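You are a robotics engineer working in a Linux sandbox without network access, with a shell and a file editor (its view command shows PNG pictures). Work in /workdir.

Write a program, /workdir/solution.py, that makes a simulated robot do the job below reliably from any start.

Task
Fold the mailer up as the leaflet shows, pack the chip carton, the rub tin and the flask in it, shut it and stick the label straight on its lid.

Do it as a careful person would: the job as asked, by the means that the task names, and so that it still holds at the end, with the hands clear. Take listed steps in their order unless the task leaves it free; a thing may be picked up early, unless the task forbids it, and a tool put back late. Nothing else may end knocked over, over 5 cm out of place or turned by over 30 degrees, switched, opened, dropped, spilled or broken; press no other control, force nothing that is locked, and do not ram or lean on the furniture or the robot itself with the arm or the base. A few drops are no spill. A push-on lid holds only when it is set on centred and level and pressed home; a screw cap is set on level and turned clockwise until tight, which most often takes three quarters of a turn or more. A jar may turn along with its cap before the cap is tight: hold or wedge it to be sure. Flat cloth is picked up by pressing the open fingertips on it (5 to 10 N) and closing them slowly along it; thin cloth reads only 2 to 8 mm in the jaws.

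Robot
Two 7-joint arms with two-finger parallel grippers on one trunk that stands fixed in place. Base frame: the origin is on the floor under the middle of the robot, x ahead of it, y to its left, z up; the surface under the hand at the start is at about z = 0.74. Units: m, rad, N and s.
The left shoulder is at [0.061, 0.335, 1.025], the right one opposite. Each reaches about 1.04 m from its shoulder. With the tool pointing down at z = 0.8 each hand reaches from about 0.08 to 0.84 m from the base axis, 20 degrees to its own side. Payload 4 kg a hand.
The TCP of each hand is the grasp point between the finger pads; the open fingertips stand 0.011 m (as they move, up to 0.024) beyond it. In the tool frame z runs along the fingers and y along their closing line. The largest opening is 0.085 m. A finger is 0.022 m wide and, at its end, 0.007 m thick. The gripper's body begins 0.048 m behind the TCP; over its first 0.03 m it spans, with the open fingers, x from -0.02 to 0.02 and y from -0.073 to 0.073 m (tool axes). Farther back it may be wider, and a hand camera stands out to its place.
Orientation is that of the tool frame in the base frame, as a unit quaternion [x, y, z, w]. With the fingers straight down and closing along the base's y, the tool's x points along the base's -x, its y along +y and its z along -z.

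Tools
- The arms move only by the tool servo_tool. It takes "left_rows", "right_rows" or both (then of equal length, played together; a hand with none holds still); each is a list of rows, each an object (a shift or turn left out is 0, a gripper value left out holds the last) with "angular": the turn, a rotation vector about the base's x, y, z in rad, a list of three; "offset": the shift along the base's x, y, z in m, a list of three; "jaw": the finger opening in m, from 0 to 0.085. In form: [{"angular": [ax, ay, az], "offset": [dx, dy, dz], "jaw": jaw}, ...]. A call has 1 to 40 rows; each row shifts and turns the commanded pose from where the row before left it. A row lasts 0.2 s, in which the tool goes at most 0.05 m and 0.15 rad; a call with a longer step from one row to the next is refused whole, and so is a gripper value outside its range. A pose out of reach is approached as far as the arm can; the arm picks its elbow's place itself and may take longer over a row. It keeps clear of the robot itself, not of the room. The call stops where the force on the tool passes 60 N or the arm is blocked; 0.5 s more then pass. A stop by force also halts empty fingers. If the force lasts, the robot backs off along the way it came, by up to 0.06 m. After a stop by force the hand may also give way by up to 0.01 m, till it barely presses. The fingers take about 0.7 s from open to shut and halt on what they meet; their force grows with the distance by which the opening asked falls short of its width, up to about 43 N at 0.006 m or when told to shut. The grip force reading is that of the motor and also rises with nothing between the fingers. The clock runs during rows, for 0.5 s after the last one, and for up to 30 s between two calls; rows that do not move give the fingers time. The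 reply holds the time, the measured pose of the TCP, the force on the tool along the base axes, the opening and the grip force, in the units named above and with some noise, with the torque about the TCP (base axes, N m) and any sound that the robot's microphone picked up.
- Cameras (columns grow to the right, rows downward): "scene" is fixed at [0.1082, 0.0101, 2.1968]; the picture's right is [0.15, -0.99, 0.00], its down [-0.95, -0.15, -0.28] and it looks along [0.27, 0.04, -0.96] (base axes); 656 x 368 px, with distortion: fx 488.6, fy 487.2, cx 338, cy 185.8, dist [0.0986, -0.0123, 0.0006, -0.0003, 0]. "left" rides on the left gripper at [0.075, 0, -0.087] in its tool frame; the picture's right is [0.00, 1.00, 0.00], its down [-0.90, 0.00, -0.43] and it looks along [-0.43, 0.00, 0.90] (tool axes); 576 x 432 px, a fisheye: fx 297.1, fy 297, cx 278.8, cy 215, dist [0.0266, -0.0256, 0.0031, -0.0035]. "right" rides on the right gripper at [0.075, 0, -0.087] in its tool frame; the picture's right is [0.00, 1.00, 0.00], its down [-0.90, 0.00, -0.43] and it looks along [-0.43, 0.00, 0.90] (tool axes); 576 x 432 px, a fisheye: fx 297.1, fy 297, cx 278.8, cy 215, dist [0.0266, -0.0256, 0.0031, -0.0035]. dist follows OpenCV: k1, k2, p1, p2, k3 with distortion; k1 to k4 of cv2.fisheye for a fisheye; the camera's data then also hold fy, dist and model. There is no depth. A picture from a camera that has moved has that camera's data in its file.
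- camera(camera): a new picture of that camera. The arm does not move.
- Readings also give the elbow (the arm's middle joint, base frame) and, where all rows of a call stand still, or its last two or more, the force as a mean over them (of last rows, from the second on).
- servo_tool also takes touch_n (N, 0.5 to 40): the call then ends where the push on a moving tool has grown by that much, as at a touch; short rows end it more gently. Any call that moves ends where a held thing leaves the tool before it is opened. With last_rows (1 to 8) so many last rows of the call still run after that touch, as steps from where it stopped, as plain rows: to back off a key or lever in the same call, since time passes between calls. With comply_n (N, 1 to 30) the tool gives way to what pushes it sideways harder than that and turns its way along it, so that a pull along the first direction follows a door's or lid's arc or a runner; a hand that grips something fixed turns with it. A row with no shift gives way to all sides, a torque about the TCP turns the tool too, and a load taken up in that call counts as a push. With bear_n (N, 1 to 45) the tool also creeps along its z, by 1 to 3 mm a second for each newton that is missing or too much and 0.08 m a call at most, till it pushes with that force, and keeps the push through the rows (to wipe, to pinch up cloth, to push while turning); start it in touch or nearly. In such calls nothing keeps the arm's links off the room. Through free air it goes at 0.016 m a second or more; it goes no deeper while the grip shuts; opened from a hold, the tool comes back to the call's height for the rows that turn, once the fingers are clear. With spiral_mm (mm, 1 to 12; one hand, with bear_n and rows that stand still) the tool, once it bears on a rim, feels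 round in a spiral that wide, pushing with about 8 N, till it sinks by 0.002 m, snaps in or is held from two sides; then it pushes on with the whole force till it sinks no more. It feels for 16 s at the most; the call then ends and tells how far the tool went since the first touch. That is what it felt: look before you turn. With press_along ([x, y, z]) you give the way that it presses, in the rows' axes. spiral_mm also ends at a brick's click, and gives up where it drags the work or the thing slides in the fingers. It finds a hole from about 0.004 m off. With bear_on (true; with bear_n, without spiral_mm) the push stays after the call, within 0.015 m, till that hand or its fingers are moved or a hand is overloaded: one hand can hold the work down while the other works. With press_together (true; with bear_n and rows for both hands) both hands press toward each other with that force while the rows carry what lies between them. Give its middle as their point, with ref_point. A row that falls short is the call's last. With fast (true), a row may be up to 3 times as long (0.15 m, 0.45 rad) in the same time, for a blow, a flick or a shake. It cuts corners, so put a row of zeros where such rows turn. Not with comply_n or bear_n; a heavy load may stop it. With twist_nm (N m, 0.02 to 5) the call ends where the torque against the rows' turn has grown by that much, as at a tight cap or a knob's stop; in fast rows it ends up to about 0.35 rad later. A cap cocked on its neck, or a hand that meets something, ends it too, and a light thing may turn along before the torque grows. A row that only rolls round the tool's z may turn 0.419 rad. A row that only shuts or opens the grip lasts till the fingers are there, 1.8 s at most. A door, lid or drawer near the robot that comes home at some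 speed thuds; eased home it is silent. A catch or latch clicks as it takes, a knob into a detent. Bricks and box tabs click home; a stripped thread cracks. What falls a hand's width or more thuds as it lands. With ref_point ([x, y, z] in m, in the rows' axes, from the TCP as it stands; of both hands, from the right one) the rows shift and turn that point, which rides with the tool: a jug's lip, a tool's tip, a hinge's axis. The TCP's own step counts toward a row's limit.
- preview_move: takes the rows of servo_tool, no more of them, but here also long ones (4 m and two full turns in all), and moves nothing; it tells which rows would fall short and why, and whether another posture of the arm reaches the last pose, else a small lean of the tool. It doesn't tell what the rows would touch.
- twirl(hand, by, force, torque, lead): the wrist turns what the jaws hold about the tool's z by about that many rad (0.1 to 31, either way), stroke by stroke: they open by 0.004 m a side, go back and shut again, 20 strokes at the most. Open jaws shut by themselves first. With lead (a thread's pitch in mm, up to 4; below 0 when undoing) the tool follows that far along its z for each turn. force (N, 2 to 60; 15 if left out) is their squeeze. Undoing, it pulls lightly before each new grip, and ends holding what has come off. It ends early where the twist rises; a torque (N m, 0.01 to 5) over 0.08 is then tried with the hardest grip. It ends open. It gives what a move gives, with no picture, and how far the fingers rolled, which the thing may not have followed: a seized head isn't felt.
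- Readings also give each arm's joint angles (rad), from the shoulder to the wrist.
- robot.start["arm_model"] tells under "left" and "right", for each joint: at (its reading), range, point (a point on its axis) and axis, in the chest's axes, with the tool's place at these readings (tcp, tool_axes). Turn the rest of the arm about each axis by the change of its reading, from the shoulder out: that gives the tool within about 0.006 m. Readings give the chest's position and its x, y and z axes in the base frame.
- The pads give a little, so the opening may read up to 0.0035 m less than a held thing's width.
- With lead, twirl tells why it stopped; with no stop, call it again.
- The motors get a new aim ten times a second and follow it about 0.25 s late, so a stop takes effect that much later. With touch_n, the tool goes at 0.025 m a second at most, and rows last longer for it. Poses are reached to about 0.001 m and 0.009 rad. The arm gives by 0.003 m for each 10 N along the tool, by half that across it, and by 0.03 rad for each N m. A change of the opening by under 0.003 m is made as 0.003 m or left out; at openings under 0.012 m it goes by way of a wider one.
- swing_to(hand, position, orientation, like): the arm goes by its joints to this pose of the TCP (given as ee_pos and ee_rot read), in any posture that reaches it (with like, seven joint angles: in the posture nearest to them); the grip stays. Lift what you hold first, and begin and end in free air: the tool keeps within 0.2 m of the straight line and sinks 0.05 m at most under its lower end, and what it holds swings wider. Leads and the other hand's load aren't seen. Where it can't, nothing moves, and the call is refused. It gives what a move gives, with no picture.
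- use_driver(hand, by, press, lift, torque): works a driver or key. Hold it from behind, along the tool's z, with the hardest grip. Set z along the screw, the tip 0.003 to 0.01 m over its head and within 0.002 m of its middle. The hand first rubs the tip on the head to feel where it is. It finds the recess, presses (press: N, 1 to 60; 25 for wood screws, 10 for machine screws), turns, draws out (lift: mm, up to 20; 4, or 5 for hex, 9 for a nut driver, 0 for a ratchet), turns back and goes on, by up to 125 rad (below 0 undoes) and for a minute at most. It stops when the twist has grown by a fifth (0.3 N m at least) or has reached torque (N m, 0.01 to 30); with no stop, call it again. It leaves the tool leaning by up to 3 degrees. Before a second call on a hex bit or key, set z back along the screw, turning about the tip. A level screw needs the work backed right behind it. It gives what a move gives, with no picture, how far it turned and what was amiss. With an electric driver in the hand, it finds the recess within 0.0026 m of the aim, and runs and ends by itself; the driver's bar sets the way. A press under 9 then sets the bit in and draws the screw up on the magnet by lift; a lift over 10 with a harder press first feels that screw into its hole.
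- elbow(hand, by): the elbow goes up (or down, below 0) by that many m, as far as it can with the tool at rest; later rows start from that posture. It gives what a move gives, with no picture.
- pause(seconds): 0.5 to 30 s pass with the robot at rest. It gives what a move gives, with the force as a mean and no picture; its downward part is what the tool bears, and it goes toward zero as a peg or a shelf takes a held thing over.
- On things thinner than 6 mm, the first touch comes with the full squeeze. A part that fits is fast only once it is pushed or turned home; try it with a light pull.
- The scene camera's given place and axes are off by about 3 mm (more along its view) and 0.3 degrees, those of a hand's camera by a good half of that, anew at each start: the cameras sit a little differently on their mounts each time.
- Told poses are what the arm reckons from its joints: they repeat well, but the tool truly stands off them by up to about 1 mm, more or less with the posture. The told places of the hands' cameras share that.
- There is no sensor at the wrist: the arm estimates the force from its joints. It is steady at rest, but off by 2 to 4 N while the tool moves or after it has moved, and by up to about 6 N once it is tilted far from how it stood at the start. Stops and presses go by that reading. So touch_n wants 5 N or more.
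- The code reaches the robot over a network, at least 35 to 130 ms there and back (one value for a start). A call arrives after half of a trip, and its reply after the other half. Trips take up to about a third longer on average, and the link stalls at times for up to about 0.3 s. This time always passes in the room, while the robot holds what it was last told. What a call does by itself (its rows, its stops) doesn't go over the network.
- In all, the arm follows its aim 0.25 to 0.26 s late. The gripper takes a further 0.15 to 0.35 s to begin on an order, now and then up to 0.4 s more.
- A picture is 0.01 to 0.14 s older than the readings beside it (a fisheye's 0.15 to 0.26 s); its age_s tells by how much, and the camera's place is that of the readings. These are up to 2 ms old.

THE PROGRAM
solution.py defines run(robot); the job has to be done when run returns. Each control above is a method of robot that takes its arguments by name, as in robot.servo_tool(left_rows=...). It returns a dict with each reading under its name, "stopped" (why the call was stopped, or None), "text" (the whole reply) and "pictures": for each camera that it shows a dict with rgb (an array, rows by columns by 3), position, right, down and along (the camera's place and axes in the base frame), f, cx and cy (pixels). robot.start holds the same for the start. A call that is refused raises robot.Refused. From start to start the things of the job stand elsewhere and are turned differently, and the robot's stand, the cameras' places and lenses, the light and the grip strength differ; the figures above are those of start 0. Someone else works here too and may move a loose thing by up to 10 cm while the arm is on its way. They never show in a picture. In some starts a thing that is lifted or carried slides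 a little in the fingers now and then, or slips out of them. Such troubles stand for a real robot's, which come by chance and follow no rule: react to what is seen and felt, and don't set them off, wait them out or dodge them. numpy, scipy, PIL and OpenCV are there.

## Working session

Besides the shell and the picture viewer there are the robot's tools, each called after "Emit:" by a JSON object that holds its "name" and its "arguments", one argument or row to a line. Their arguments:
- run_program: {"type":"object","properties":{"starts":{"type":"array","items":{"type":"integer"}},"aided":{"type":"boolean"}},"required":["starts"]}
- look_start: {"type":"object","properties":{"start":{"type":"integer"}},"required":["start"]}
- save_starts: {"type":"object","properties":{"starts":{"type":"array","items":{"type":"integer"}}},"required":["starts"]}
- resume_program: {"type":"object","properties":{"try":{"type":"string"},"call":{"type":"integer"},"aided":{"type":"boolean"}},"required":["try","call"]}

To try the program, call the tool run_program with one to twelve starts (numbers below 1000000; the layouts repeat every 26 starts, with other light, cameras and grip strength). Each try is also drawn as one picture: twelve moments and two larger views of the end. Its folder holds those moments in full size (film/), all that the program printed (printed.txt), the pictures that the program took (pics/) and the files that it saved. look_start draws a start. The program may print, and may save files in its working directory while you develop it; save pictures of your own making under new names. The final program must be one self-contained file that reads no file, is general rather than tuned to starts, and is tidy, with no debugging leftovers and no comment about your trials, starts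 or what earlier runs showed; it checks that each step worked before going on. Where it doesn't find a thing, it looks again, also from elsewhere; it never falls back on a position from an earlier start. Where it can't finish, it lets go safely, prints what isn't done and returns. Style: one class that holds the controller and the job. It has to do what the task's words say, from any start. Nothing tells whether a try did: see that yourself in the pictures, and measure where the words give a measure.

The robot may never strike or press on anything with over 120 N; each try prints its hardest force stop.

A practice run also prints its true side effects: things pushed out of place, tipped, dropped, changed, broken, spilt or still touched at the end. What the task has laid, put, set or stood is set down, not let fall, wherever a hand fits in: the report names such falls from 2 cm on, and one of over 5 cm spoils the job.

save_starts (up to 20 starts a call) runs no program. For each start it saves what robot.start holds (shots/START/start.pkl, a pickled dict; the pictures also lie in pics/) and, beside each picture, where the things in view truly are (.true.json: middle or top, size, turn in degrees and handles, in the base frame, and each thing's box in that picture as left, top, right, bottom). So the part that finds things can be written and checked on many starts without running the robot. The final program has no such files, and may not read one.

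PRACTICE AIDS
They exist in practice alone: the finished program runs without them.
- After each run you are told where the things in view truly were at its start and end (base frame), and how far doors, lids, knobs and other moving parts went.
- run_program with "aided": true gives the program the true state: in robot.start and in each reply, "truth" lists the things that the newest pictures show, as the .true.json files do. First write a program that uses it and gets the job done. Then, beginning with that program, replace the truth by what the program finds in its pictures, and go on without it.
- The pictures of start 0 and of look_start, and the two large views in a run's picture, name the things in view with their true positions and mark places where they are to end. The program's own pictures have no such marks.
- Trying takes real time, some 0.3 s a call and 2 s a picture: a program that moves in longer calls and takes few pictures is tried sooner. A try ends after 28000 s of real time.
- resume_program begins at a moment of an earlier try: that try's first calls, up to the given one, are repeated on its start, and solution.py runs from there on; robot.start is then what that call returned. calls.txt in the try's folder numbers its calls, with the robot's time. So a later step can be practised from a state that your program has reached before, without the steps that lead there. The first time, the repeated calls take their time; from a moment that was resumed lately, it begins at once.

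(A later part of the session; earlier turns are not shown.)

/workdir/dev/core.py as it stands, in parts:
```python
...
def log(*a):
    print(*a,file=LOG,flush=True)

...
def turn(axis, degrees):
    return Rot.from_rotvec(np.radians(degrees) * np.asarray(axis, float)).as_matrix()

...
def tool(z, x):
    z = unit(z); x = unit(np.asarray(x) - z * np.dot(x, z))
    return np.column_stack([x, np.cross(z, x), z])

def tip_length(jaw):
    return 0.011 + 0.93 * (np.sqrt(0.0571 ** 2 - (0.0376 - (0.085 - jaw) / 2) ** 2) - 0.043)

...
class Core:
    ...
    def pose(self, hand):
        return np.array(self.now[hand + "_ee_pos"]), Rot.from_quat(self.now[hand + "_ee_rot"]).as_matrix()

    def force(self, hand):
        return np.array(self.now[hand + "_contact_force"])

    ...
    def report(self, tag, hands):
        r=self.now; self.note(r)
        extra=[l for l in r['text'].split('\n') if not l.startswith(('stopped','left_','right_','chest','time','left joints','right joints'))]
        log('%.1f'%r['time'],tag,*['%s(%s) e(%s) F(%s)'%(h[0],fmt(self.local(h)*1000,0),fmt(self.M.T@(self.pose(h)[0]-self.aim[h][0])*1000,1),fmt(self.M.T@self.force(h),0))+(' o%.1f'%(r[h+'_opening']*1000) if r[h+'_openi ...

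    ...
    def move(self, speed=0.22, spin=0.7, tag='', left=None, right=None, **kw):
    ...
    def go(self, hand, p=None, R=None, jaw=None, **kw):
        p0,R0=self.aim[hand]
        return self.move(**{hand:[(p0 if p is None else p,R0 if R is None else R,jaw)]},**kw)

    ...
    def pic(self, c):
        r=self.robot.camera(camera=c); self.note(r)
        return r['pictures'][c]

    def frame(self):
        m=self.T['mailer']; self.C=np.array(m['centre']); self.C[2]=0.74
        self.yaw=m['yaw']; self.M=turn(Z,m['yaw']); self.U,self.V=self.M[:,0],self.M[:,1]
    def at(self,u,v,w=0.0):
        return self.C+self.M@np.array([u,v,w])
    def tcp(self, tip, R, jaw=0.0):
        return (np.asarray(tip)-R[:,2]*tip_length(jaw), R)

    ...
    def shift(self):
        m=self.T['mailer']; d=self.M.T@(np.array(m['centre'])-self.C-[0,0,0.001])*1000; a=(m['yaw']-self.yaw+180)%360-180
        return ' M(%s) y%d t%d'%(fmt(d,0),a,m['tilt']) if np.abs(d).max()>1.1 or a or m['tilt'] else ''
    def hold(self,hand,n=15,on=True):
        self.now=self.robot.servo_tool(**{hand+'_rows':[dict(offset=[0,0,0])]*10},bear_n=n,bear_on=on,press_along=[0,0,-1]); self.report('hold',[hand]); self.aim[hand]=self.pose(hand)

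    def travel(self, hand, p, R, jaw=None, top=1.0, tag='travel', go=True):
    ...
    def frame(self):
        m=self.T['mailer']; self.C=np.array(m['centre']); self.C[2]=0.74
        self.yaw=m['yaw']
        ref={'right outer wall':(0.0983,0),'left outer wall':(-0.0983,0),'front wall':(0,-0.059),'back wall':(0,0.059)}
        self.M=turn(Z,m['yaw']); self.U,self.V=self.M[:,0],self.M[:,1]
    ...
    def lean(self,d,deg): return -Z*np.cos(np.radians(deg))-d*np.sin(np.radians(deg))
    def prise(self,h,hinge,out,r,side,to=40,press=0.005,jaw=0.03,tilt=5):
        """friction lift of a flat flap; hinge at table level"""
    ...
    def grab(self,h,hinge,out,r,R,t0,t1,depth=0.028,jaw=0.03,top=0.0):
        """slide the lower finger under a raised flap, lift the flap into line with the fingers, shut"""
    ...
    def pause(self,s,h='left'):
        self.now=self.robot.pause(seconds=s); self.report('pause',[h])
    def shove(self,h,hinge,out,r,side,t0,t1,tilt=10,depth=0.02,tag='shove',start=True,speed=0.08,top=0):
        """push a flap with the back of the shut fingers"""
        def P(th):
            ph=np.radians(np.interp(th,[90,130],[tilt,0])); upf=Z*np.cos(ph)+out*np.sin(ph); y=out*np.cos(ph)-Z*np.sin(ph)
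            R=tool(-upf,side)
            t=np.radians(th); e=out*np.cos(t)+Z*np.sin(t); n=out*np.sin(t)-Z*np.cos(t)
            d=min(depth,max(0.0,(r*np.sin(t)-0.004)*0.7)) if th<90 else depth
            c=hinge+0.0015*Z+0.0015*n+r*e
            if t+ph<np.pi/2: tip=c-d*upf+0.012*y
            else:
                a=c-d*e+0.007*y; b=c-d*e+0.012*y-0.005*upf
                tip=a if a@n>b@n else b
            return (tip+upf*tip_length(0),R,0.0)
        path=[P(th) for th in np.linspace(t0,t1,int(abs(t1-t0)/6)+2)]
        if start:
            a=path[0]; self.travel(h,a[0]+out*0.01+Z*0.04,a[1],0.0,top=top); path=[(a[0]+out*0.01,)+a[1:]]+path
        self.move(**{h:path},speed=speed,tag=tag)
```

View /workdir/pics/a.png

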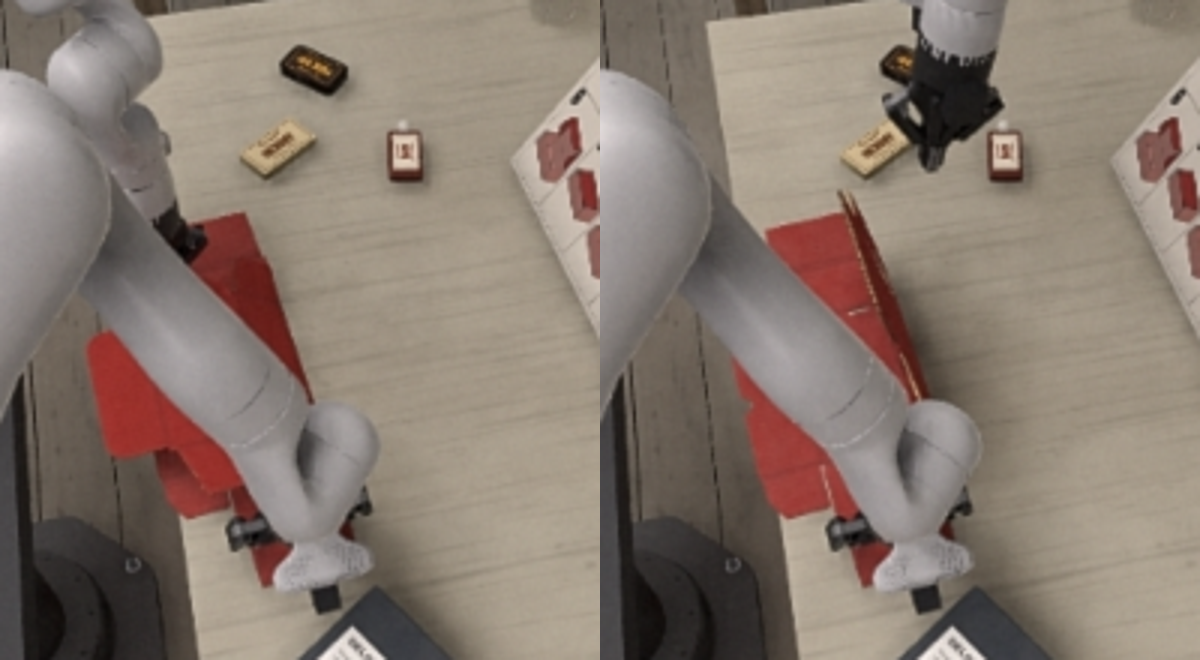

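```bash
cd /workdir; cat >> dev/core.py <<'E'
    def note(self, r):
        if 'truth' not in r: return
        for t in self.T.values(): t['old']=True
        for t in r['truth']: self.T[t['name'].replace('mailer ','')]=dict(t)
        if hasattr(self,'V'):
            for w,sg in (('back',1),('front',-1)):
                if self.T.get(w+' wall',{'old':1}).get('old'):
                    for n in ('left %s ear'%w,'right %s ear'%w):
                        t=self.T.get(n)
                        if t and not t.get('old'):
                            a=np.array(t['axis']); th=np.degrees(np.arctan2(a[2],sg*a@self.V))%180
                            self.T[w+' wall']=dict(now=th if th<175 else 0)
    def angles(self):
        ab=lambda n:''.join(w[0] for w in n.split())
        return ' '.join('%s=%d%s'%(ab(n),round(t['now']),'?'*t.get('old',0)) for n,t in sorted(self.T.items()) if 'now' in t and abs(t['now'])>1.5)+self.shift()
    def shove(self,h,hinge,out,r,side,t0,t1,tilt=10,depth=0.02,tag='shove',start=True,speed=0.08,top=0,cant=0,go=True):
        """push a flap with the back of the shut fingers"""
        def P(th):
            k=np.interp(th,[90,135],[1,0]); ph=np.radians(tilt*k); upf=Z*np.cos(ph)+out*np.sin(ph); y=out*np.cos(ph)-Z*np.sin(ph)
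            R=turn(y,cant*k)@tool(-upf,side)
            t=np.radians(th); e=out*np.cos(t)+Z*np.sin(t); n=out*np.sin(t)-Z*np.cos(t)
            d=min(depth,max(0.0,(r*np.sin(t)-0.004)*0.7)) if th<90 else depth
            c=hinge+0.0015*Z+0.0015*n+r*e
            if t+ph<np.pi/2: tip=c-d*upf+0.012*y
            else:
                a=c-d*e+0.007*y; b=c-d*e+0.012*y-0.005*upf
                tip=a if a@n>b@n else b
            return (tip-R[:,2]*tip_length(0),R,0.0)
        path=[P(th) for th in np.linspace(t0,t1,int(abs(t1-t0)/6)+2)]
        if not go: return path
        if start:
            a=path[0]; self.travel(h,a[0]+out*0.01+Z*0.04,a[1],0.0,top=top); path=[(a[0]+out*0.01,)+a[1:]]+path
        self.move(**{h:path},speed=speed,tag=tag)
    def fork(self,hinge,o,q,R,eps,rho=0.038,wide=0.05):
        """pose that holds a flap at eps about hinge; o: where the flat flap points, q: outward normal of its wall"""
        t=np.radians(eps); e=o*np.cos(t)-q*np.sin(t); n=q*np.cos(t)+o*np.sin(t)
        y=R[:,1]*np.sign(R[:,1]@q); z=R[:,2]; x=R[:,0]
        corners=[a*x-b*y-d*z for a in (-0.011,0.011) for b,d in ((0,0),(0.007,0),(0.012,0.005))]
        c=min(corners,key=lambda k:k@n+1e-3*k@e)
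        tip=hinge+rho*e+0.0015*n-c
        tip=tip+np.cross(o,q)*((hinge-tip)@np.cross(o,q))
        need=(0.002-(tip-hinge)@q+0.011*abs(x@q))/(y@q)
        jaw=float(np.clip(need if eps>80 else max(need,wide),0.0,0.085))
        return (tip+y*jaw/2-z*tip_length(jaw),R,jaw)
E
cat > dev/ops.py <<'E'
def hold_base(c,h,u,v,lean=0,n=30):
    R=turn(c.U,lean)@tool(-Z,-c.V)
    c.travel(h,*c.tcp(c.at(u,v,0.012),R,0.085),0.085,top=0.9); c.hold(h,n)
def walls(c):
    U,V=c.U,c.V; h='left'
    hold_base(c,'right',0.0,0.03,-10)
    hinge=c.at(-0.03,-0.059,0)
    c.prise(h,hinge,-V,0.0703,-U,to=48,press=0.006)
    c.go(h,c.aim[h][0]+0.05*Z)
    c.frame(); hinge=c.at(-0.095,0.092,0)
    c.go('right',c.aim['right'][0]+0.03*Z); hold_base(c,'right',0.035,0.03,0)
    c.travel(h,c.at(-0.2,-0.03,0.2),tool(-Z,-U))
    c.prise(h,hinge,-U,0.054,V,to=48)
    g=np.radians(28)
    def ear(th,ep): return turn(U,th)@turn(V,ep)
    R0=tool(U*np.cos(g)-V*np.sin(g),V)
    c.grab(h,c.at(-0.095,0.088,0),-U,0.054,ear(0,55)@R0,16,55)
    c.go('right',c.aim['right'][0]+0.04*Z)
    R=tool(c.lean(U,10),U)
    c.travel('right',*c.tcp(c.at(0.195,0.0,0.012),R,0.085),0.085,top=0.8)
    c.hold('right',40)
    H=c.at(-0.095,0.059,0.0015); rel=ear(0,55).T@(c.aim[h][0]-H)
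    def G(th,ep): return (H+ear(th,ep)@rel,ear(th,ep)@R0)
    def ep(th): return np.interp(th,[0,20,85,200],[55,55,0,0])
    c.move(left=[G(t,ep(t)) for t in np.arange(5,126,5)],speed=0.08,spin=0.6,tag='stroke')
    c.pause(3)
    c.move(left=[G(t,0) for t in np.arange(120,64,-5)],speed=0.06,spin=0.6,tag='back')
    c.go(h,jaw=0.03,tag='open')
    c.go(h,c.aim[h][0]-c.aim[h][1][:,2]*0.07,tag='up')
    hinge=c.at(-0.03,0.059,0); kw=dict(tilt=25,depth=0.0,cant=-30)
    a=c.shove(h,hinge,V,0.088,U,65,66,go=False,**kw)[0]
    c.move(left=[(a[0]+0.05*V-0.16*U,)+a[1:],(a[0]+0.05*V,)+a[1:]],tag='behind')
    for a,b in ((65,100),(100,130),(130,150),(150,158)): c.shove(h,hinge,V,0.088,U,a,b,start=False,tag='to%d'%b,**kw)
    c.pause(5)
    c.shove(h,hinge,V,0.088,U,158,80,start=False,tag='back',**kw)
    c.move(left=[(c.aim[h][0]+0.03*V,c.aim[h][1]),(c.aim[h][0]+0.03*V-0.17*U,c.aim[h][1])],tag='away')
    c.pic('left')
    c.move(left=[(c.at(-0.24,-0.08,0.13),tool(-Z,U))],tag='round')
    hinge=c.at(0.0,-0.059,0); kw=dict(tilt=15,depth=0.014)
    c.shove(h,hinge,-V,0.0703,U,15,100,top=0.85,**kw)
    for a,b in ((100,130),(130,150),(150,158)): c.shove(h,hinge,-V,0.0703,U,a,b,start=False,tag='to%d'%b,**kw)
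    c.pause(5)
    c.shove(h,hinge,-V,0.0703,U,158,75,start=False,tag='back',**kw)
    c.go(h,c.aim[h][0]+0.06*Z,tag='up')
    c.pic('left'); c.pic('scene'); c.report('end',['left'])
E
cat > dev/mk.sh <<'E'
#!/bin/bash
cat /workdir/dev/core.py /workdir/dev/ops.py - > /workdir/solution.py
E
dev/mk.sh <<'E'
def run(robot):
    c=Core(robot)
    walls(c)
E
```

```text
(no output)
```

Emit:
{"name": "run_program", "arguments": {
  "starts": [17],
  "aided": true
}}

```text
start 17: the program ran to its end; ended at 129 s after 49 calls; force stops 0; side effects: wm box right inner is still touched; picture: runs/022_start17/film.png
truly, at the start (base frame, m): mailer middle [0.435, 0.029, 0.741], turned -86.0 degrees; chip carton middle [0.531, 0.374, 0.748], turned 33.0 degrees; mailer inside top [0.439, 0.03, 0.743], turned -86.0 degrees; rub tin middle [0.609, 0.51, 0.748], turned 135.0 degrees; flask middle [0.698, 0.334, 0.748], turned 78.0 degrees; label middle [0.462, -0.363, 0.815], turned -58.0 degrees; mailer left inner wall middle [0.419, 0.24, 0.741], turned to 0.0 degrees (shut 90.0, open 0.0); mailer left wall top middle [0.421, 0.202, 0.741], turned to 0.0 degrees (shut 90.0, open 0.0); mailer left outer wall middle [0.424, 0.163, 0.741], turned to -0.0 degrees (shut 90.0, open 0.0); mailer left back ear middle [0.518, 0.158, 0.741], turned to 0.0 degrees (shut 90.0, open 0.0); mailer right outer wall middle [0.445, -0.104, 0.741], turned to -0.0 degrees (shut 90.0, open 0.0); mailer right wall top middle [0.448, -0.143, 0.741], turned to 0.0 degrees (shut 90.0, open 0.0); mailer right inner wall middle [0.451, -0.181, 0.741], turned to 0.0 degrees (shut 90.0, open 0.0); mailer right back ear middle [0.537, -0.085, 0.741], turned to 0.0 degrees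 (shut 90.0, open 0.0); mailer left front ear middle [0.333, 0.143, 0.741], turned to -0.0 degrees (shut 90.0, open 0.0); mailer right front ear middle [0.351, -0.099, 0.741], turned to -0.0 degrees (shut 90.0, open 0.0)
truly, at the end (base frame, m): mailer middle [0.44, 0.031, 0.742], turned -85.0 degrees; chip carton middle [0.531, 0.374, 0.748], turned 33.0 degrees; mailer inside top [0.444, 0.031, 0.743], turned -85.0 degrees; rub tin middle [0.609, 0.51, 0.748], turned 135.0 degrees; flask middle [0.698, 0.334, 0.748], turned 78.0 degrees; label middle [0.462, -0.363, 0.815], turned -58.0 degrees; mailer right inner wall middle [0.456, -0.18, 0.741], turned to 1.1 degrees (shut 90.0, open 0.0); mailer right wall top middle [0.453, -0.142, 0.741], turned to -1.0 degrees (shut 90.0, open 0.0); mailer right outer wall middle [0.45, -0.103, 0.742], turned to -0.0 degrees (shut 90.0, open 0.0); mailer right back ear middle [0.516, -0.084, 0.776], turned to -18.0 degrees (shut 90.0, open 0.0); mailer right front ear middle [0.356, -0.098, 0.742], turned to 0.9 degrees (shut 90.0, open 0.0); mailer front wall middle [0.346, 0.023, 0.742], turned to 0.4 degrees (shut 90.0, open 0.0); mailer lid middle [0.487, 0.035, 0.869], turned to 10.2 degrees (shut 90.0, open 0.0); mailer right lid wing middle [0.496, -0.079, 0.869], turned to 0.1 degrees (shut 90.0, open 0.0); mailer tuck flap middle [0.47, 0.033, 0.957], turned to 0.0 degrees (shut 90.0, open 0.0); mailer left front ear middle [0.337, 0.144, 0.742], turned to 0.2 degrees (shut 90.0, open 0.0)
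truly, parts that move: mailer left inner wall turns from 90 (shut) to 0 (open) degrees: 0 at the start, 0 to 1.2 on the way, 1.2 at the end; mailer left wall top turns from 90 (shut) to 0 (open) degrees: 0 at the start, 0 to 1.2 on the way, 1.2 at the end; mailer left outer wall turns from 90 (shut) to 0 (open) degrees: -0 at the start, -0 to 0.3 on the way, -0 at the end; mailer left back ear turns from 90 (shut) to 0 (open) degrees: 0 at the start, -41.6 to 55.1 on the way, -8.4 at the end; mailer right outer wall turns from 90 (shut) to 0 (open) degrees: -0 at the start, -0.8 to 0.7 on the way, -0 at the end; mailer right wall top turns from 90 (shut) to 0 (open) degrees: 0 at the start, -1 to 0 on the way, -1 at the end; mailer right inner wall turns from 90 (shut) to 0 (open) degrees: 0 at the start, 0 to 1.2 on the way, 1.1 at the end; mailer right back ear turns from 90 (shut) to 0 (open) degrees: 0 at the start, -40.6 to 0.2 on the way, -18 at the end
```

```bash
cd /workdir; cat $(ls -d runs/* | tail -1)/log.txt
```

```text
2.8 travel j7 2.22 r(-1,30,12) e(-0.6,-0.1,0.4) F(-1,-1,-0) o85.1  | 
    q [0.476, 1.0, -0.386, 1.29, 0.257, 1.045, 2.349] sw20
5.4 hold r(-1,30,4) e(-1.0,-0.3,-8.6) F(4,-8,29) o85.7  | 
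10.4 travel j7 2.96 l(-31,-119,10) e(-0.9,0.7,0.5) F(1,-1,0) o30.0  | 
    q [0.145, 1.056, -1.218, 2.121, 1.347, 1.079, 2.517] sw56
11.8 touch l(-30,-119,2) e(-0.4,0.3,4.6) F(1,-1,1) o30.0 TOUCH | 
z0 0.0008055657684935767
13.0 press l(-30,-112,2) e(-0.4,-3.3,-0.3) F(0,-7,1) o30.8  |  M(-1,2,0) y0 t0
16.7 prise l(-29,-87,50) e(0.8,-0.2,-0.2) F(1,-0,-1) o30.0  |  M(-2,3,0) y0 t0
19.1 off l(-30,-120,35) e(-0.2,-0.6,-0.2) F(-0,2,-2) o30.0  |  M(-2,3,0) y0 t0
20.1  l(-29,-120,86) e(0.5,-0.7,0.1) F(0,-0,-2) o30.0  |  M(-2,3,0) y0 t0
21.0  r(2,26,15) e(0.8,-0.6,-18.2) F(0,-0,-1) o85.1  | 
23.4 travel j7 2.10 r(35,31,2) e(0.2,0.8,-10.2) F(2,-2,16) o85.7  | 
    q [0.473, 0.901, -0.333, 1.543, 0.368, 0.768, 2.25] sw16
26.0 hold r(35,31,2) e(0.0,0.8,-10.5) F(5,-6,29) o85.7  | 
37.6 travel j7 -2.45 l(-201,-30,177) e(-1.2,-0.4,-0.2) F(-0,0,-1) o30.0  | 
    q [0.007, 0.253, -0.349, 1.96, 0.112, 0.949, -2.051] sw6
41.4 travel j7 -0.85 l(-140,93,9) e(-1.1,0.4,-0.7) F(-0,0,-1) o30.0  | 
    q [-0.094, 0.845, -0.571, 1.737, 0.55, 0.686, -0.81] sw25
42.8 touch l(-140,91,2) e(-0.6,-0.8,5.1) F(-1,0,-0) o30.0 TOUCH | 
z0 0.0013055657684935217
44.0 press l(-135,93,2) e(-5.7,1.3,-0.5) F(-10,0,0) o31.2  | 
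45.4 prise l(-135,93,10) e(-21.8,1.1,-29.0) F(-2,1,-3) o30.4 in row 3 (left hand): the held thing left the tool | lbe=8
48.6 off l(-140,92,29) e(0.6,0.4,-0.0) F(1,1,-2) o30.0  | lbe=19
50.8 travel j7 0.03 l(-145,89,51) e(0.1,0.7,0.1) F(0,2,0) o30.0  | lbe=19
    q [-0.447, 1.25, -0.92, 1.22, 0.216, 1.347, -0.175] sw50
53.4 grab l(-99,89,30) e(-0.3,0.8,-0.3) F(-4,2,0) o30.4  | lbe=55
54.8 pinch l(-110,89,22) e(-0.0,0.9,-0.6) F(-1,3,2) o2.9  | lbe=55
55.6  r(36,30,26) e(1.0,-1.0,-15.1) F(-0,-0,1) o85.1  | lbe=54 M(1,2,1) y0 t0
63.4 travel j7 -2.41 r(196,-2,4) e(0.4,-1.7,-8.4) F(1,-5,19) o86.1  | lbe=54 M(1,2,1) y0 t0
    q [0.707, 0.792, 0.635, 2.0, -1.025, 0.724, -0.855] sw-23
66.0 hold r(195,-1,4) e(0.3,-1.3,-8.9) F(2,-8,41) o86.1  | lbe=54 M(1,2,1) y0 t0
71.6 stroke l(-120,43,25) e(0.9,1.0,0.2) F(-0,6,4) o3.2  | bw=125 M(0,2,1) y0 t0
75.2 pause l(-120,43,25) e(0.9,0.9,-0.1) F(-1,6,4) o3.2  | bw=125 M(0,2,1) y0 t0
78.3 back l(-121,71,28) e(0.3,0.1,0.2) F(-1,1,3) o3.2  | bw=64 M(0,1,1) y1 t0
79.5 open l(-121,72,28) e(0.6,0.6,0.3) F(-1,2,2) o30.0  | bw=63 lbe=10 M(0,1,1) y1 t0
81.3 up l(-182,86,58) e(1.1,0.5,-0.1) F(0,4,2) o30.0  | bw=63 lbe=10 M(0,1,1) y1 t0
84.2 behind l(-31,158,71) e(-0.5,1.3,-0.4) F(-0,2,-0)  | bw=66 lbe=10 M(0,1,1) y1 t0
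87.6 to100 l(-29,55,79) e(0.6,0.0,-0.3) F(-1,2,-0)  | bw=101 lbe=10 l=3 M(0,1,1) y1 t0
89.6 to130 l(-29,16,64) e(0.9,1.0,-0.0) F(-1,4,-0)  | bw=129 lbe=4 l=3 M(0,1,2) y1 t1
91.3 to150 l(-29,-3,53) e(0.8,6.3,6.0) F(-1,10,10)  | bw=141 lbe=-6 l=14 rbe=-6 M(0,1,1) y1 t0
92.5 to158 l(-29,-8,44) e(0.9,6.8,8.3) F(-1,10,15)  | bw=146 lbe=-18 l=26 rbe=-17 M(0,1,1) y1 t0
98.1 pause l(-29,-12,39) e(1.1,3.1,3.0) F(-1,6,6)  | bw=152 lbe=-42 l=19 rbe=-41 M(0,1,1) y1 t0
101.7 back l(-29,84,78) e(0.9,-0.4,-0.2) F(-1,1,1)  | bw=91 lbe=-8 l=10 rbe=-18 M(0,1,1) y1 t0
104.1 away l(-199,115,78) e(1.3,0.0,0.0) F(-1,2,1)  | bw=91 lbe=-8 l=10? rbe=-18 M(0,1,1) y1 t0
105.9 round l(-239,-80,106) e(1.4,0.1,0.2) F(1,2,-1)  | bw=91 lbe=-8? l=10? rbe=-18 M(0,1,1) y1 t0
109.3 travel j7 -0.61 l(1,-145,46) e(0.8,1.3,0.1) F(2,-0,-0)  | bw=91 lbe=-8? l=10? rbe=-18 M(0,1,1) y1 t0
    q [0.489, 0.757, -0.939, 2.138, 1.229, 0.911, -0.756] sw35
113.7 shove l(1,-61,50) e(0.7,0.6,-0.2) F(-1,0,-1)  | bw=91 lbe=-8? l=10 rbe=-18 M(0,1,1) y1 t0
115.7 to130 l(1,-35,40) e(1.3,1.0,-0.3) F(-0,-0,-0)  | bw=91 lbe=-8? l=10 rbe=-18 M(0,1,1) y1 t0
117.3 to150 l(1,-17,31) e(1.4,0.9,-0.2) F(0,-1,-1)  | bw=91 lbe=-8 l=10 rbe=-18 M(0,1,1) y1 t0
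118.5 to158 l(1,-14,24) e(0.7,0.8,-0.2) F(0,-0,-1)  | bw=91 lbe=-8 l=10 rbe=-18 M(0,1,1) y1 t0
124.2 pause l(1,-14,24) e(0.8,0.8,0.1) F(0,-0,-1)  | bw=91 lbe=-8 l=10 rbe=-18 M(0,1,1) y1 t0
127.8 back l(1,-84,48) e(1.0,1.1,0.5) F(-1,2,-1)  | bw=91 lbe=-8? l=10 rbe=-18 M(0,2,1) y1 t0
128.9 up l(1,-84,108) e(0.6,1.2,0.0) F(0,-0,-1)  | bw=91 lbe=-8? l=10 rbe=-18 M(0,2,1) y1 t0
128.9 end l(1,-84,108) e(0.6,1.2,0.0) F(0,-0,-1)  | bw=91 lbe=-8? l=10 rbe=-18 M(0,2,1) y1 t0
```

```bash
cd /workdir; cat >> dev/core.py <<'E'
    def prise(self,h,hinge,out,r,side,to=44,push=12,tilt=3):
        """friction lift of a flat flap with the back of the shut fingers; hinge at table level"""
        R=tool(self.lean(out,tilt),side)
        def P(th,pr,dz=0.0):
            t=np.radians(th); return self.tcp(hinge+(r-pr)*(out*np.cos(t)+Z*np.sin(t))+Z*dz+0.007*out,R)+(0.0,)
        self.travel(h,*P(0,-0.006,0.008),top=0.86)
        self.go(h,self.aim[h][0]-0.012*Z,speed=0.02,touch_n=6,tag='touch')
        z0=self.aim[h][0][2]-P(0,0)[0][2]+0.0002; log('z0',z0)
        self.move(**{h:[P(0,-0.001,z0)]},speed=0.03,tag='near')
        rows=[dict(offset=[0,0,0])]*7; pts=[P(th,0)[0] for th in [0,2,4,6,9,12,15]+list(np.arange(19,to+1,4))]
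        rows=rows+[dict(offset=(b-a).tolist()) for a,b in zip(pts,pts[1:])]
        self.now=self.robot.servo_tool(**{h+'_rows':rows},bear_n=push,press_along=(-out*np.cos(0.3)-Z*0.0).tolist()); self.report('prise',[h]); self.aim[h]=self.pose(h)
        p=self.aim[h][0]
        self.move(**{h:[(p+P(th,0)[0]-pts[-1],R) for th in np.linspace(to,to/2,5)]+[(p+P(to/2,-0.014)[0]-pts[-1],R)]},speed=0.06,tag='off')
E
python3 - <<'E'
s=open('dev/ops.py').read()
s=s.replace("hold_base(c,'right',0.0,0.03,-10)","hold_base(c,'right',0.0,0.03,-10,40)").replace("c.prise(h,hinge,-V,0.0703,-U,to=48,press=0.006)","c.prise(h,hinge,-V,0.0703,U,push=14)")
s=s.replace("    c.travel(h,c.at(-0.2,-0.03,0.2),tool(-Z,-U))\n","").replace("c.prise(h,hinge,-U,0.054,V,to=48)","c.prise(h,hinge,-U,0.054,V,push=9)")
s=s.replace("hinge=c.at(-0.03,0.059,0); kw","hinge=c.at(0.01,0.059,0); kw").replace("V,0.088,U","V,0.062,U").replace("a[0]+0.05*V-0.16*U","a[0]+0.06*V-0.2*U").replace("(a[0]+0.05*V,)","(a[0]+0.06*V,)").replace("0.03*V-0.17*U","0.03*V-0.21*U")
s=s.replace("(150,158)","(150,156)").replace(",158,",",156,")
open('dev/ops.py','w').write(s)
E
dev/mk.sh <<'E'
def run(robot):
    c=Core(robot)
    walls(c)
E
```

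```text
(no output)
```

Emit:
{"name": "run_program", "arguments": {
  "starts": [17],
  "aided": true
}}

```text
start 17: the program ran to its end; ended at 116 s after 47 calls; force stops 1, the hardest at 60 N; side effects: wm box right inner is still touched; picture: runs/023_start17/film.png
truly, at the start (base frame, m): mailer middle [0.435, 0.029, 0.741], turned -86.0 degrees; chip carton middle [0.531, 0.374, 0.748], turned 33.0 degrees; mailer inside top [0.439, 0.03, 0.743], turned -86.0 degrees; rub tin middle [0.609, 0.51, 0.748], turned 135.0 degrees; flask middle [0.698, 0.334, 0.748], turned 78.0 degrees; label middle [0.462, -0.363, 0.815], turned -58.0 degrees; mailer left inner wall middle [0.419, 0.24, 0.741], turned to 0.0 degrees (shut 90.0, open 0.0); mailer left wall top middle [0.421, 0.202, 0.741], turned to 0.0 degrees (shut 90.0, open 0.0); mailer left outer wall middle [0.424, 0.163, 0.741], turned to -0.0 degrees (shut 90.0, open 0.0); mailer left back ear middle [0.518, 0.158, 0.741], turned to 0.0 degrees (shut 90.0, open 0.0); mailer right outer wall middle [0.445, -0.104, 0.741], turned to -0.0 degrees (shut 90.0, open 0.0); mailer right wall top middle [0.448, -0.143, 0.741], turned to 0.0 degrees (shut 90.0, open 0.0); mailer right inner wall middle [0.451, -0.181, 0.741], turned to 0.0 degrees (shut 90.0, open 0.0); mailer right back ear middle [0.537, -0.085, 0.741], turned to 0.0 degrees (shut 90.0, open 0.0); mailer left front ear middle [0.333, 0.143, 0.741], turned to -0.0 degrees (shut 90.0, open 0.0); mailer right front ear middle [0.351, -0.099, 0.741], turned to -0.0 degrees (shut 90.0, open 0.0)
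truly, at the end (base frame, m): mailer middle [0.44, 0.029, 0.742], turned -86.0 degrees; chip carton middle [0.531, 0.374, 0.748], turned 33.0 degrees; mailer inside top [0.444, 0.03, 0.743], turned -86.0 degrees; rub tin middle [0.609, 0.51, 0.748], turned 135.0 degrees; flask middle [0.698, 0.334, 0.748], turned 78.0 degrees; label middle [0.462, -0.363, 0.815], turned -58.0 degrees; mailer right inner wall middle [0.456, -0.181, 0.741], turned to 1.2 degrees (shut 90.0, open 0.0); mailer right wall top middle [0.453, -0.143, 0.741], turned to -1.1 degrees (shut 90.0, open 0.0); mailer right outer wall middle [0.45, -0.104, 0.742], turned to -0.0 degrees (shut 90.0, open 0.0); mailer right back ear middle [0.516, -0.086, 0.775], turned to -13.7 degrees (shut 90.0, open 0.0); mailer right front ear middle [0.357, -0.099, 0.742], turned to 0.9 degrees (shut 90.0, open 0.0); mailer front wall middle [0.346, 0.022, 0.742], turned to 0.7 degrees (shut 90.0, open 0.0); mailer right lid wing middle [0.514, -0.079, 0.87], turned to 0.2 degrees (shut 90.0, open 0.0); mailer lid middle [0.505, 0.034, 0.87], turned to 0.8 degrees (shut 90.0, open 0.0); mailer left front ear middle [0.338, 0.143, 0.742], turned to 0.4 degrees (shut 90.0, open 0.0); mailer back wall middle [0.501, 0.034, 0.777], turned to 86.8 degrees (shut 90.0, open 0.0)
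truly, parts that move: mailer left inner wall turns from 90 (shut) to 0 (open) degrees: 0 at the start, 0 to 1.2 on the way, 1.2 at the end; mailer left wall top turns from 90 (shut) to 0 (open) degrees: 0 at the start, -0.1 to 1.1 on the way, 1.1 at the end; mailer left outer wall turns from 90 (shut) to 0 (open) degrees: -0 at the start, -0 to 0.5 on the way, -0 at the end; mailer left back ear turns from 90 (shut) to 0 (open) degrees: 0 at the start, -33.9 to 56.4 on the way, -4.1 at the end; mailer right outer wall turns from 90 (shut) to 0 (open) degrees: -0 at the start, -0.8 to 0.7 on the way, -0 at the end; mailer right wall top turns from 90 (shut) to 0 (open) degrees: 0 at the start, -1.1 to 0 on the way, -1.1 at the end; mailer right inner wall turns from 90 (shut) to 0 (open) degrees: 0 at the start, 0 to 1.3 on the way, 1.2 at the end; mailer right back ear turns from 90 (shut) to 0 (open) degrees: 0 at the start, -31.8 to 0.2 on the way, -13.7 at the end
```

```bash
cd /workdir; cat $(ls -d runs/* | tail -1)/log.txt
```

```text
2.8 travel j7 2.22 r(-0,30,11) e(-0.4,-0.3,-0.7) F(-1,-1,-0) o85.1  | 
    q [0.475, 1.005, -0.387, 1.283, 0.25, 1.051, 2.356] sw20
5.4 hold r(-1,30,4) e(-1.2,0.3,-8.8) F(6,-11,40) o86.1  | 
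10.0 travel j7 -0.19 l(-31,-143,8) e(-0.7,-0.3,0.3) F(1,1,0)  | 
    q [0.799, 0.607, -0.161, 2.157, 0.374, 0.38, 0.22] sw6
11.2 touch l(-30,-143,-4) e(-0.1,-0.5,0.1) F(1,0,0)  | 
z0 -0.0038000000000000035
12.1 near l(-31,-138,-3) e(-0.8,-0.4,0.7) F(1,-2,-0)  | 
14.5 prise l(-32,-131,-3) e(-1.8,6.2,1.1) F(0,-1,0) in row 9 (right hand): the force on the tool passed its limit at 60 N (the readings are from after the stop) stops so far: 1, the hardest at 60 N |  M(-3,5,1) y0 t0
16.5 off l(-32,-158,-19) e(-0.5,-0.4,0.1) F(0,2,-1)  stops so far: 1, the hardest at 60 N |  M(-2,4,0) y0 t0
17.5  l(-31,-158,31) e(0.3,-0.1,0.3) F(-1,1,-2)  stops so far: 1, the hardest at 60 N |  M(-2,4,0) y0 t0
18.4  r(-0,30,33) e(-0.7,3.5,-0.6) F(-0,-0,-0) o85.1  stops so far: 1, the hardest at 60 N | 
20.8 travel j7 2.10 r(33,34,12) e(-2.0,4.2,-0.5) F(-1,-0,-1) o85.1  stops so far: 1, the hardest at 60 N | 
    q [0.485, 0.881, -0.323, 1.538, 0.367, 0.778, 2.241] sw15
23.4 hold r(33,34,2) e(-2.2,4.0,-10.6) F(2,-8,30) o86.1  stops so far: 1, the hardest at 60 N | 
27.4 travel j7 -0.84 l(-163,91,7) e(-1.2,-0.8,-0.6) F(0,0,-0)  stops so far: 1, the hardest at 60 N | 
    q [0.279, 0.745, 0.065, 1.763, -0.166, 0.627, -0.166] sw-1
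28.9 touch l(-163,91,1) e(-0.7,-1.4,4.7) F(-0,0,1) TOUCH stops so far: 1, the hardest at 60 N | 
z0 0.0009156668937311483
29.9 near l(-157,93,1) e(-0.3,0.7,-0.4) F(-1,-0,0)  stops so far: 1, the hardest at 60 N | 
34.5 prise l(-140,93,38) e(16.9,0.9,37.5) F(-7,0,1)  stops so far: 1, the hardest at 60 N | lbe=44
36.5 off l(-160,92,26) e(3.1,-0.6,-0.9) F(1,0,-2)  stops so far: 1, the hardest at 60 N | lbe=19
39.1 travel j7 0.02 l(-142,87,50) e(2.9,-0.5,-1.5) F(-0,2,1) o30.0  stops so far: 1, the hardest at 60 N | lbe=19
    q [-0.171, 1.066, -0.243, 1.236, -0.374, 1.379, 0.253] sw13
41.8 grab l(-97,88,29) e(1.7,-0.5,-1.5) F(-6,2,0) o30.4  stops so far: 1, the hardest at 60 N | lbe=56
43.0 pinch l(-108,88,21) e(1.6,0.5,-2.1) F(-3,3,2) o2.9  stops so far: 1, the hardest at 60 N | lbe=55 M(-1,1,0) y-1 t0
43.8  r(34,33,26) e(1.1,-0.9,-15.7) F(0,-1,-0) o85.1  stops so far: 1, the hardest at 60 N | lbe=54 M(2,2,1) y0 t0
51.8 travel j7 -2.41 r(196,-2,4) e(1.0,-1.8,-8.6) F(1,-4,16) o86.1  stops so far: 1, the hardest at 60 N | lbe=54 M(2,2,1) y0 t0
    q [0.703, 0.792, 0.634, 1.997, -1.023, 0.726, -0.857] sw-23
54.4 hold r(196,-2,3) e(1.0,-1.6,-9.0) F(0,-8,39) o86.1  stops so far: 1, the hardest at 60 N | lbe=54 M(2,2,1) y0 t0
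60.0 stroke l(-117,43,24) e(3.7,0.3,-0.9) F(3,8,4) o3.2  stops so far: 1, the hardest at 60 N | bw=125 M(2,-0,1) y0 t0
63.6 pause l(-117,42,24) e(3.6,-0.1,-1.0) F(2,7,4) o3.2  stops so far: 1, the hardest at 60 N | bw=125 M(2,-0,1) y1 t0
66.6 back l(-118,70,27) e(3.2,-1.0,-1.0) F(1,-1,4) o3.2  stops so far: 1, the hardest at 60 N | bw=65 M(2,-0,1) y1 t0
68.0 open l(-118,71,28) e(3.3,-0.6,-0.6) F(-0,0,3) o30.0  stops so far: 1, the hardest at 60 N | bw=64 lbe=11 M(2,-0,1) y0 t0
69.8 up l(-180,85,56) e(3.7,0.1,-1.8) F(-2,3,3) o30.0  stops so far: 1, the hardest at 60 N | bw=64 lbe=11 M(2,-0,1) y0 t0
72.2 behind l(13,155,45) e(3.3,-0.1,-2.6) F(-1,3,-0)  stops so far: 1, the hardest at 60 N | bw=64 lbe=11? M(2,1,1) y0 t0
74.8 to100 l(13,59,53) e(3.2,-0.2,-1.1) F(-1,2,-0)  stops so far: 1, the hardest at 60 N | bw=103 lbe=11 l=2 M(2,1,1) y0 t0
76.8 to130 l(14,33,44) e(3.4,0.7,-0.8) F(-1,4,-0)  stops so far: 1, the hardest at 60 N | bw=130 lbe=4 M(2,1,2) y0 t1
78.5 to150 l(14,20,40) e(3.7,6.6,6.5) F(-1,10,11)  stops so far: 1, the hardest at 60 N | bw=140 lbe=-5 rbe=-5 M(2,1,0) y0 t0
79.7 to156 l(14,17,36) e(3.8,6.6,8.3) F(-2,9,14)  stops so far: 1, the hardest at 60 N | bw=144 lbe=-15 rbe=-14 M(2,1,0) y0 t0
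85.3 pause l(14,14,32) e(3.9,3.9,3.8) F(-1,6,9)  stops so far: 1, the hardest at 60 N | bw=149 lbe=-34 rbe=-32 M(2,1,1) y0 t0
88.7 back l(13,79,51) e(3.1,-0.7,-1.6) F(0,1,1)  stops so far: 1, the hardest at 60 N | bw=93 lbe=-4 rbe=-14 M(2,1,1) y0 t0
90.6 away l(-196,109,52) e(3.8,-0.8,-1.1) F(1,2,-0)  stops so far: 1, the hardest at 60 N | bw=87 lbe=-4 rbe=-14 M(2,1,1) y0 t0
92.3 round l(-237,-80,105) e(3.0,-0.2,-1.1) F(1,2,-1)  stops so far: 1, the hardest at 60 N | bw=87 lbe=-4? rbe=-14 M(2,1,1) y0 t0
95.7 travel j7 -0.61 l(4,-146,44) e(3.6,0.1,-1.3) F(0,1,-0)  stops so far: 1, the hardest at 60 N | bw=87 lbe=-4? rbe=-14 M(2,1,1) y0 t0
    q [0.93, 0.548, -0.264, 2.147, 0.829, 0.517, -0.382] sw9
100.2 shove l(3,-62,48) e(3.1,-0.3,-1.5) F(-0,-1,-0)  stops so far: 1, the hardest at 60 N | bw=87 lbe=-4? rbe=-14 M(2,1,1) y0 t0
102.2 to130 l(3,-36,39) e(3.2,0.1,-1.2) F(1,-1,1)  stops so far: 1, the hardest at 60 N | bw=87 lbe=-4? rbe=-14 M(2,1,1) y0 t0
103.9 to150 l(3,-18,30) e(2.4,-0.0,-1.1) F(-0,-1,1)  stops so far: 1, the hardest at 60 N | bw=87 lbe=-4 rbe=-14 M(2,1,1) y0 t0
105.1 to156 l(3,-15,25) e(3.3,-0.2,-1.0) F(-1,-1,0)  stops so far: 1, the hardest at 60 N | bw=87 lbe=-4 rbe=-14 M(2,1,1) y0 t0
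110.7 pause l(3,-15,25) e(3.2,-0.2,-1.1) F(-1,-1,0)  stops so far: 1, the hardest at 60 N | bw=87 lbe=-4 rbe=-14 M(2,1,1) y0 t0
114.3 back l(3,-86,47) e(3.1,-0.1,-1.0) F(-1,2,-1)  stops so far: 1, the hardest at 60 N | bw=87 lbe=-4? rbe=-14 M(2,1,1) y0 t0
115.3 up l(3,-86,106) e(2.8,-0.8,-1.2) F(0,1,-1)  stops so far: 1, the hardest at 60 N | bw=87 lbe=-4? rbe=-14 M(2,1,1) y0 t0
115.3 end l(3,-86,106) e(2.8,-0.8,-1.2) F(0,1,-1)  stops so far: 1, the hardest at 60 N | bw=87 lbe=-4? rbe=-14 M(2,1,1) y0 t0
```

```bash
cd /workdir; cat >> dev/core.py <<'E'
    def sync(self,h): self.aim[h]=(self.pose(h)[0],self.aim[h][1])
    def prise(self,h,hinge,out,r,side,to=44,push=12,tilt=3):
        """friction lift of a flat flap with the back of the shut fingers; hinge at table level"""
        R=tool(self.lean(out,tilt),side)
        def P(th,pr,dz=0.0):
            t=np.radians(th); return self.tcp(hinge+(r-pr)*(out*np.cos(t)+Z*np.sin(t))+Z*dz+0.007*out,R)+(0.0,)
        self.travel(h,*P(0,-0.005,0.006),top=0.86); self.sync(h)
        self.go(h,self.aim[h][0]-0.008*Z,speed=0.02,touch_n=6,tag='touch')
        z0=max(0.0003,self.aim[h][0][2]-P(0,0)[0][2]+0.0002); log('z0',z0)
        f0=self.force(h)@out; pr=0.003
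        self.move(**{h:[P(0,-0.004,z0),P(0,pr,z0)]},speed=0.03,tag='press')
        for _ in range(4):
            lack=push-(self.force(h)@out-f0)
            if lack<1.5: break
            pr+=min(0.004,lack/2200); self.move(**{h:[P(0,pr,z0)]},speed=0.03,tag='press')
        self.move(**{h:[P(th,pr,z0) for th in np.arange(4,to+1,4)]},speed=0.04,tag='prise')
        self.move(**{h:[P(th,pr,z0) for th in np.linspace(to,to/2,5)]+[P(to/2,-0.012,z0)]},speed=0.06,tag='off')
    def hold(self,hand,n=15,on=False):
        self.sync(hand)
        self.go(hand,self.aim[hand][0]-0.02*Z,speed=0.025,touch_n=7,tag='touch')
        for _ in range(3):
            lack=n-self.force(hand)[2]
            if lack<3: break
            self.go(hand,self.aim[hand][0]-Z*lack/3500,speed=0.03,tag='hold')
    def unhold(self,h,up=0.04):
        p=self.pose(h)[0]; self.go(h,self.aim[h][0]+Z*(up+max(0,p[2]-self.aim[h][0][2])),tag='unhold'); self.sync(h)
E
python3 - <<'E'
s=open('dev/ops.py').read()
s=s.replace("hold_base(c,'right',0.0,0.03,-10,40)","hold_base(c,'right',0.0,0.03,0,32)").replace("push=14","push=13")
s=s.replace("c.go('right',c.aim['right'][0]+0.03*Z); hold_base(c,'right',0.035,0.03,0)","hold_base(c,'right',0.035,0.03,0) if 0 else None").replace("c.go('right',c.aim['right'][0]+0.04*Z)","c.unhold('right')")
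s=s.replace("hold_base(c,'right',0.0,0.03,0,32)","hold_base(c,'right',0.025,0.03,0,32)").replace("hinge=c.at(-0.03,-0.059,0)","hinge=c.at(0.025,-0.059,0)").replace("c.prise(h,hinge,-V,0.0703,U,","c.prise(h,hinge,-V,0.0703,-U,")
s=s.replace("R=tool(c.lean(U,10),U)\n    c.travel('right',*c.tcp(c.at(0.195,0.0,0.012)","R=tool(c.lean(U,10),U)\n    c.travel('right',*c.tcp(c.at(0.195,0.0,0.016)").replace("c.hold('right',40)","c.hold('right',36)")
s=s.replace("R=turn(c.U,lean)@tool(-Z,-c.V)","R=turn(c.U,lean)@tool(-Z,cam*c.V)").replace("lean=0,n=30","lean=0,n=30,cam=-1").replace("0.025,0.03,0,32)","0.025,0.03,0,32,1)")
s=s.replace("c.prise(h,hinge,-V,0.0703,-U,","c.prise(h,hinge,-V,0.0703,U,")
open('dev/ops.py','w').write(s)
s=open('dev/core.py').read()
s=s.replace("'right joints'))]","'right joints','stops so'))]")
open('dev/core.py','w').write(s)
E
dev/mk.sh <<'E'
def run(robot):
    c=Core(robot)
    walls(c)
E
```

```text
(no output)
```

Emit:
{"name": "run_program", "arguments": {
  "starts": [17],
  "aided": true
}}

```text
start 17: the program crashed; ended at 14 s after 6 calls; force stops 0; side effects: wm box is still touched; picture: runs/024_start17/film.png
truly, at the start (base frame, m): mailer middle [0.435, 0.029, 0.741], turned -86.0 degrees; chip carton middle [0.531, 0.374, 0.748], turned 33.0 degrees; mailer inside top [0.439, 0.03, 0.743], turned -86.0 degrees; rub tin middle [0.609, 0.51, 0.748], turned 135.0 degrees; flask middle [0.698, 0.334, 0.748], turned 78.0 degrees; label middle [0.462, -0.363, 0.815], turned -58.0 degrees; mailer left inner wall middle [0.419, 0.24, 0.741], turned to 0.0 degrees (shut 90.0, open 0.0); mailer left wall top middle [0.421, 0.202, 0.741], turned to 0.0 degrees (shut 90.0, open 0.0); mailer left outer wall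 middle [0.424, 0.163, 0.741], turned to -0.0 degrees (shut 90.0, open 0.0); mailer left back ear middle [0.518, 0.158, 0.741], turned to 0.0 degrees (shut 90.0, open 0.0); mailer right outer wall middle [0.445, -0.104, 0.741], turned to -0.0 degrees (shut 90.0, open 0.0); mailer right wall top middle [0.448, -0.143, 0.741], turned to 0.0 degrees (shut 90.0, open 0.0); mailer right inner wall middle [0.451, -0.181, 0.741], turned to 0.0 degrees (shut 90.0, open 0.0); mailer right back ear middle [0.537, -0.085, 0.741], turned to 0.0 degrees (shut 90.0, open 0.0); mailer left front ear middle [0.333, 0.143, 0.741], turned to -0.0 degrees (shut 90.0, open 0.0); mailer right front ear middle [0.351, -0.099, 0.741], turned to -0.0 degrees (shut 90.0, open 0.0)
truly, at the end (base frame, m): mailer middle [0.435, 0.03, 0.741], turned -86.0 degrees; chip carton middle [0.531, 0.374, 0.748], turned 33.0 degrees; mailer inside top [0.439, 0.03, 0.743], turned -86.0 degrees; rub tin middle [0.609, 0.51, 0.748], turned 135.0 degrees; flask middle [0.698, 0.334, 0.748], turned 78.0 degrees; label middle [0.462, -0.363, 0.815], turned -58.0 degrees; mailer back wall middle [0.529, 0.037, 0.741], turned to 0.0 degrees (shut 90.0, open 0.0); mailer right outer wall middle [0.445, -0.104, 0.741], turned to 0.0 degrees (shut 90.0, open 0.0); mailer right back ear middle [0.537, -0.084, 0.741], turned to 0.0 degrees (shut 90.0, open 0.0); mailer front wall middle [0.341, 0.022, 0.741], turned to 0.0 degrees (shut 90.0, open 0.0); mailer right wall top middle [0.448, -0.143, 0.742], turned to -0.0 degrees (shut 90.0, open 0.0); mailer right front ear middle [0.351, -0.099, 0.741], turned to 0.0 degrees (shut 90.0, open 0.0); mailer left back ear middle [0.518, 0.158, 0.742], turned to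 0.0 degrees (shut 90.0, open 0.0); mailer lid middle [0.622, 0.044, 0.742], turned to -0.0 degrees (shut 90.0, open 0.0); mailer left outer wall middle [0.425, 0.163, 0.741], turned to 0.0 degrees (shut 90.0, open 0.0); mailer left front ear middle [0.333, 0.143, 0.742], turned to -0.0 degrees (shut 90.0, open 0.0)
truly, parts that move: mailer left inner wall turns from 90 (shut) to 0 (open) degrees: 0 at the start, 0 to 0 on the way, 0 at the end; mailer left wall top turns from 90 (shut) to 0 (open) degrees: 0 at the start, 0 to 0 on the way, 0 at the end; mailer left outer wall turns from 90 (shut) to 0 (open) degrees: -0 at the start, -0 to -0 on the way, 0 at the end; mailer left back ear turns from 90 (shut) to 0 (open) degrees: 0 at the start, 0 to 0 on the way, 0 at the end; mailer right outer wall turns from 90 (shut) to 0 (open) degrees: -0 at the start, -0 to -0 on the way, 0 at the end; mailer right wall top turns from 90 (shut) to 0 (open) degrees: 0 at the start, 0 to 0 on the way, -0 at the end; mailer right inner wall turns from 90 (shut) to 0 (open) degrees: 0 at the start, 0 to 0 on the way, 0 at the end; mailer right back ear turns from 90 (shut) to 0 (open) degrees: 0 at the start, 0 to 0 on the way, 0 at the end
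Traceback (most recent call last):
  File "solution.py", line 373, in run
    walls(c)
    ~~~~~^^^
  File "solution.py", line 334, in walls
    c.prise(h,hinge,-V,0.0703,U,push=13)
    ~~~~~~~^^^^^^^^^^^^^^^^^^^^^^^^^^^^^
  File "solution.py", line 307, in prise
    self.travel(h,*P(0,-0.005,0.006),top=0.86); self.sync(h)
    ~~~~~~~~~~~^^^^^^^^^^^^^^^^^^^^^^^^^^^^^^^
  File "solution.py", line 168, in travel
    self.move(**{hand:path},tag=tag+' j7 %.2f'%best[2][-1])
    ~~~~~~~~~^^^^^^^^^^^^^^^^^^^^^^^^^^^^^^^^^^^^^^^^^^^^^^
  File "solution.py", line 112, in move
    if 'out of reach' in self.now['text']: raise RuntimeError('reach')
                                           ^^^^^^^^^^^^^^^^^^^^^^^^^^^
RuntimeError: reach
```

```bash
cd /workdir; cat $(ls -d runs/* | tail -1)/log.txt
```

```text
6.0 travel j7 -1.06 r(26,30,12) e(0.6,-0.3,0.4) F(-1,-1,1) o85.1  | 
    q [0.806, 0.846, 0.194, 1.562, -0.206, 0.752, -0.456] sw-6
7.5 touch r(25,29,2) e(-0.2,-1.2,9.9) F(-0,-1,1) o85.1 TOUCH | 
8.5 hold r(25,29,2) e(-0.4,0.1,8.3) F(3,-5,17) o85.7  | 
9.3 hold r(25,29,2) e(-0.7,0.2,12.8) F(3,-7,24) o85.7  | 
10.2 hold r(25,29,2) e(-0.8,0.3,15.1) F(4,-8,28) o85.7  | 
14.0 travel j7 -0.19 l(-5,-124,114) e(-30.2,17.7,107.6) F(-0,-0,-0)  left hand out of reach, approached as far as the arm can: row 12 (row 12: the arm would meet the other arm; short by 0.007 m and 0.035 rad) | 
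```

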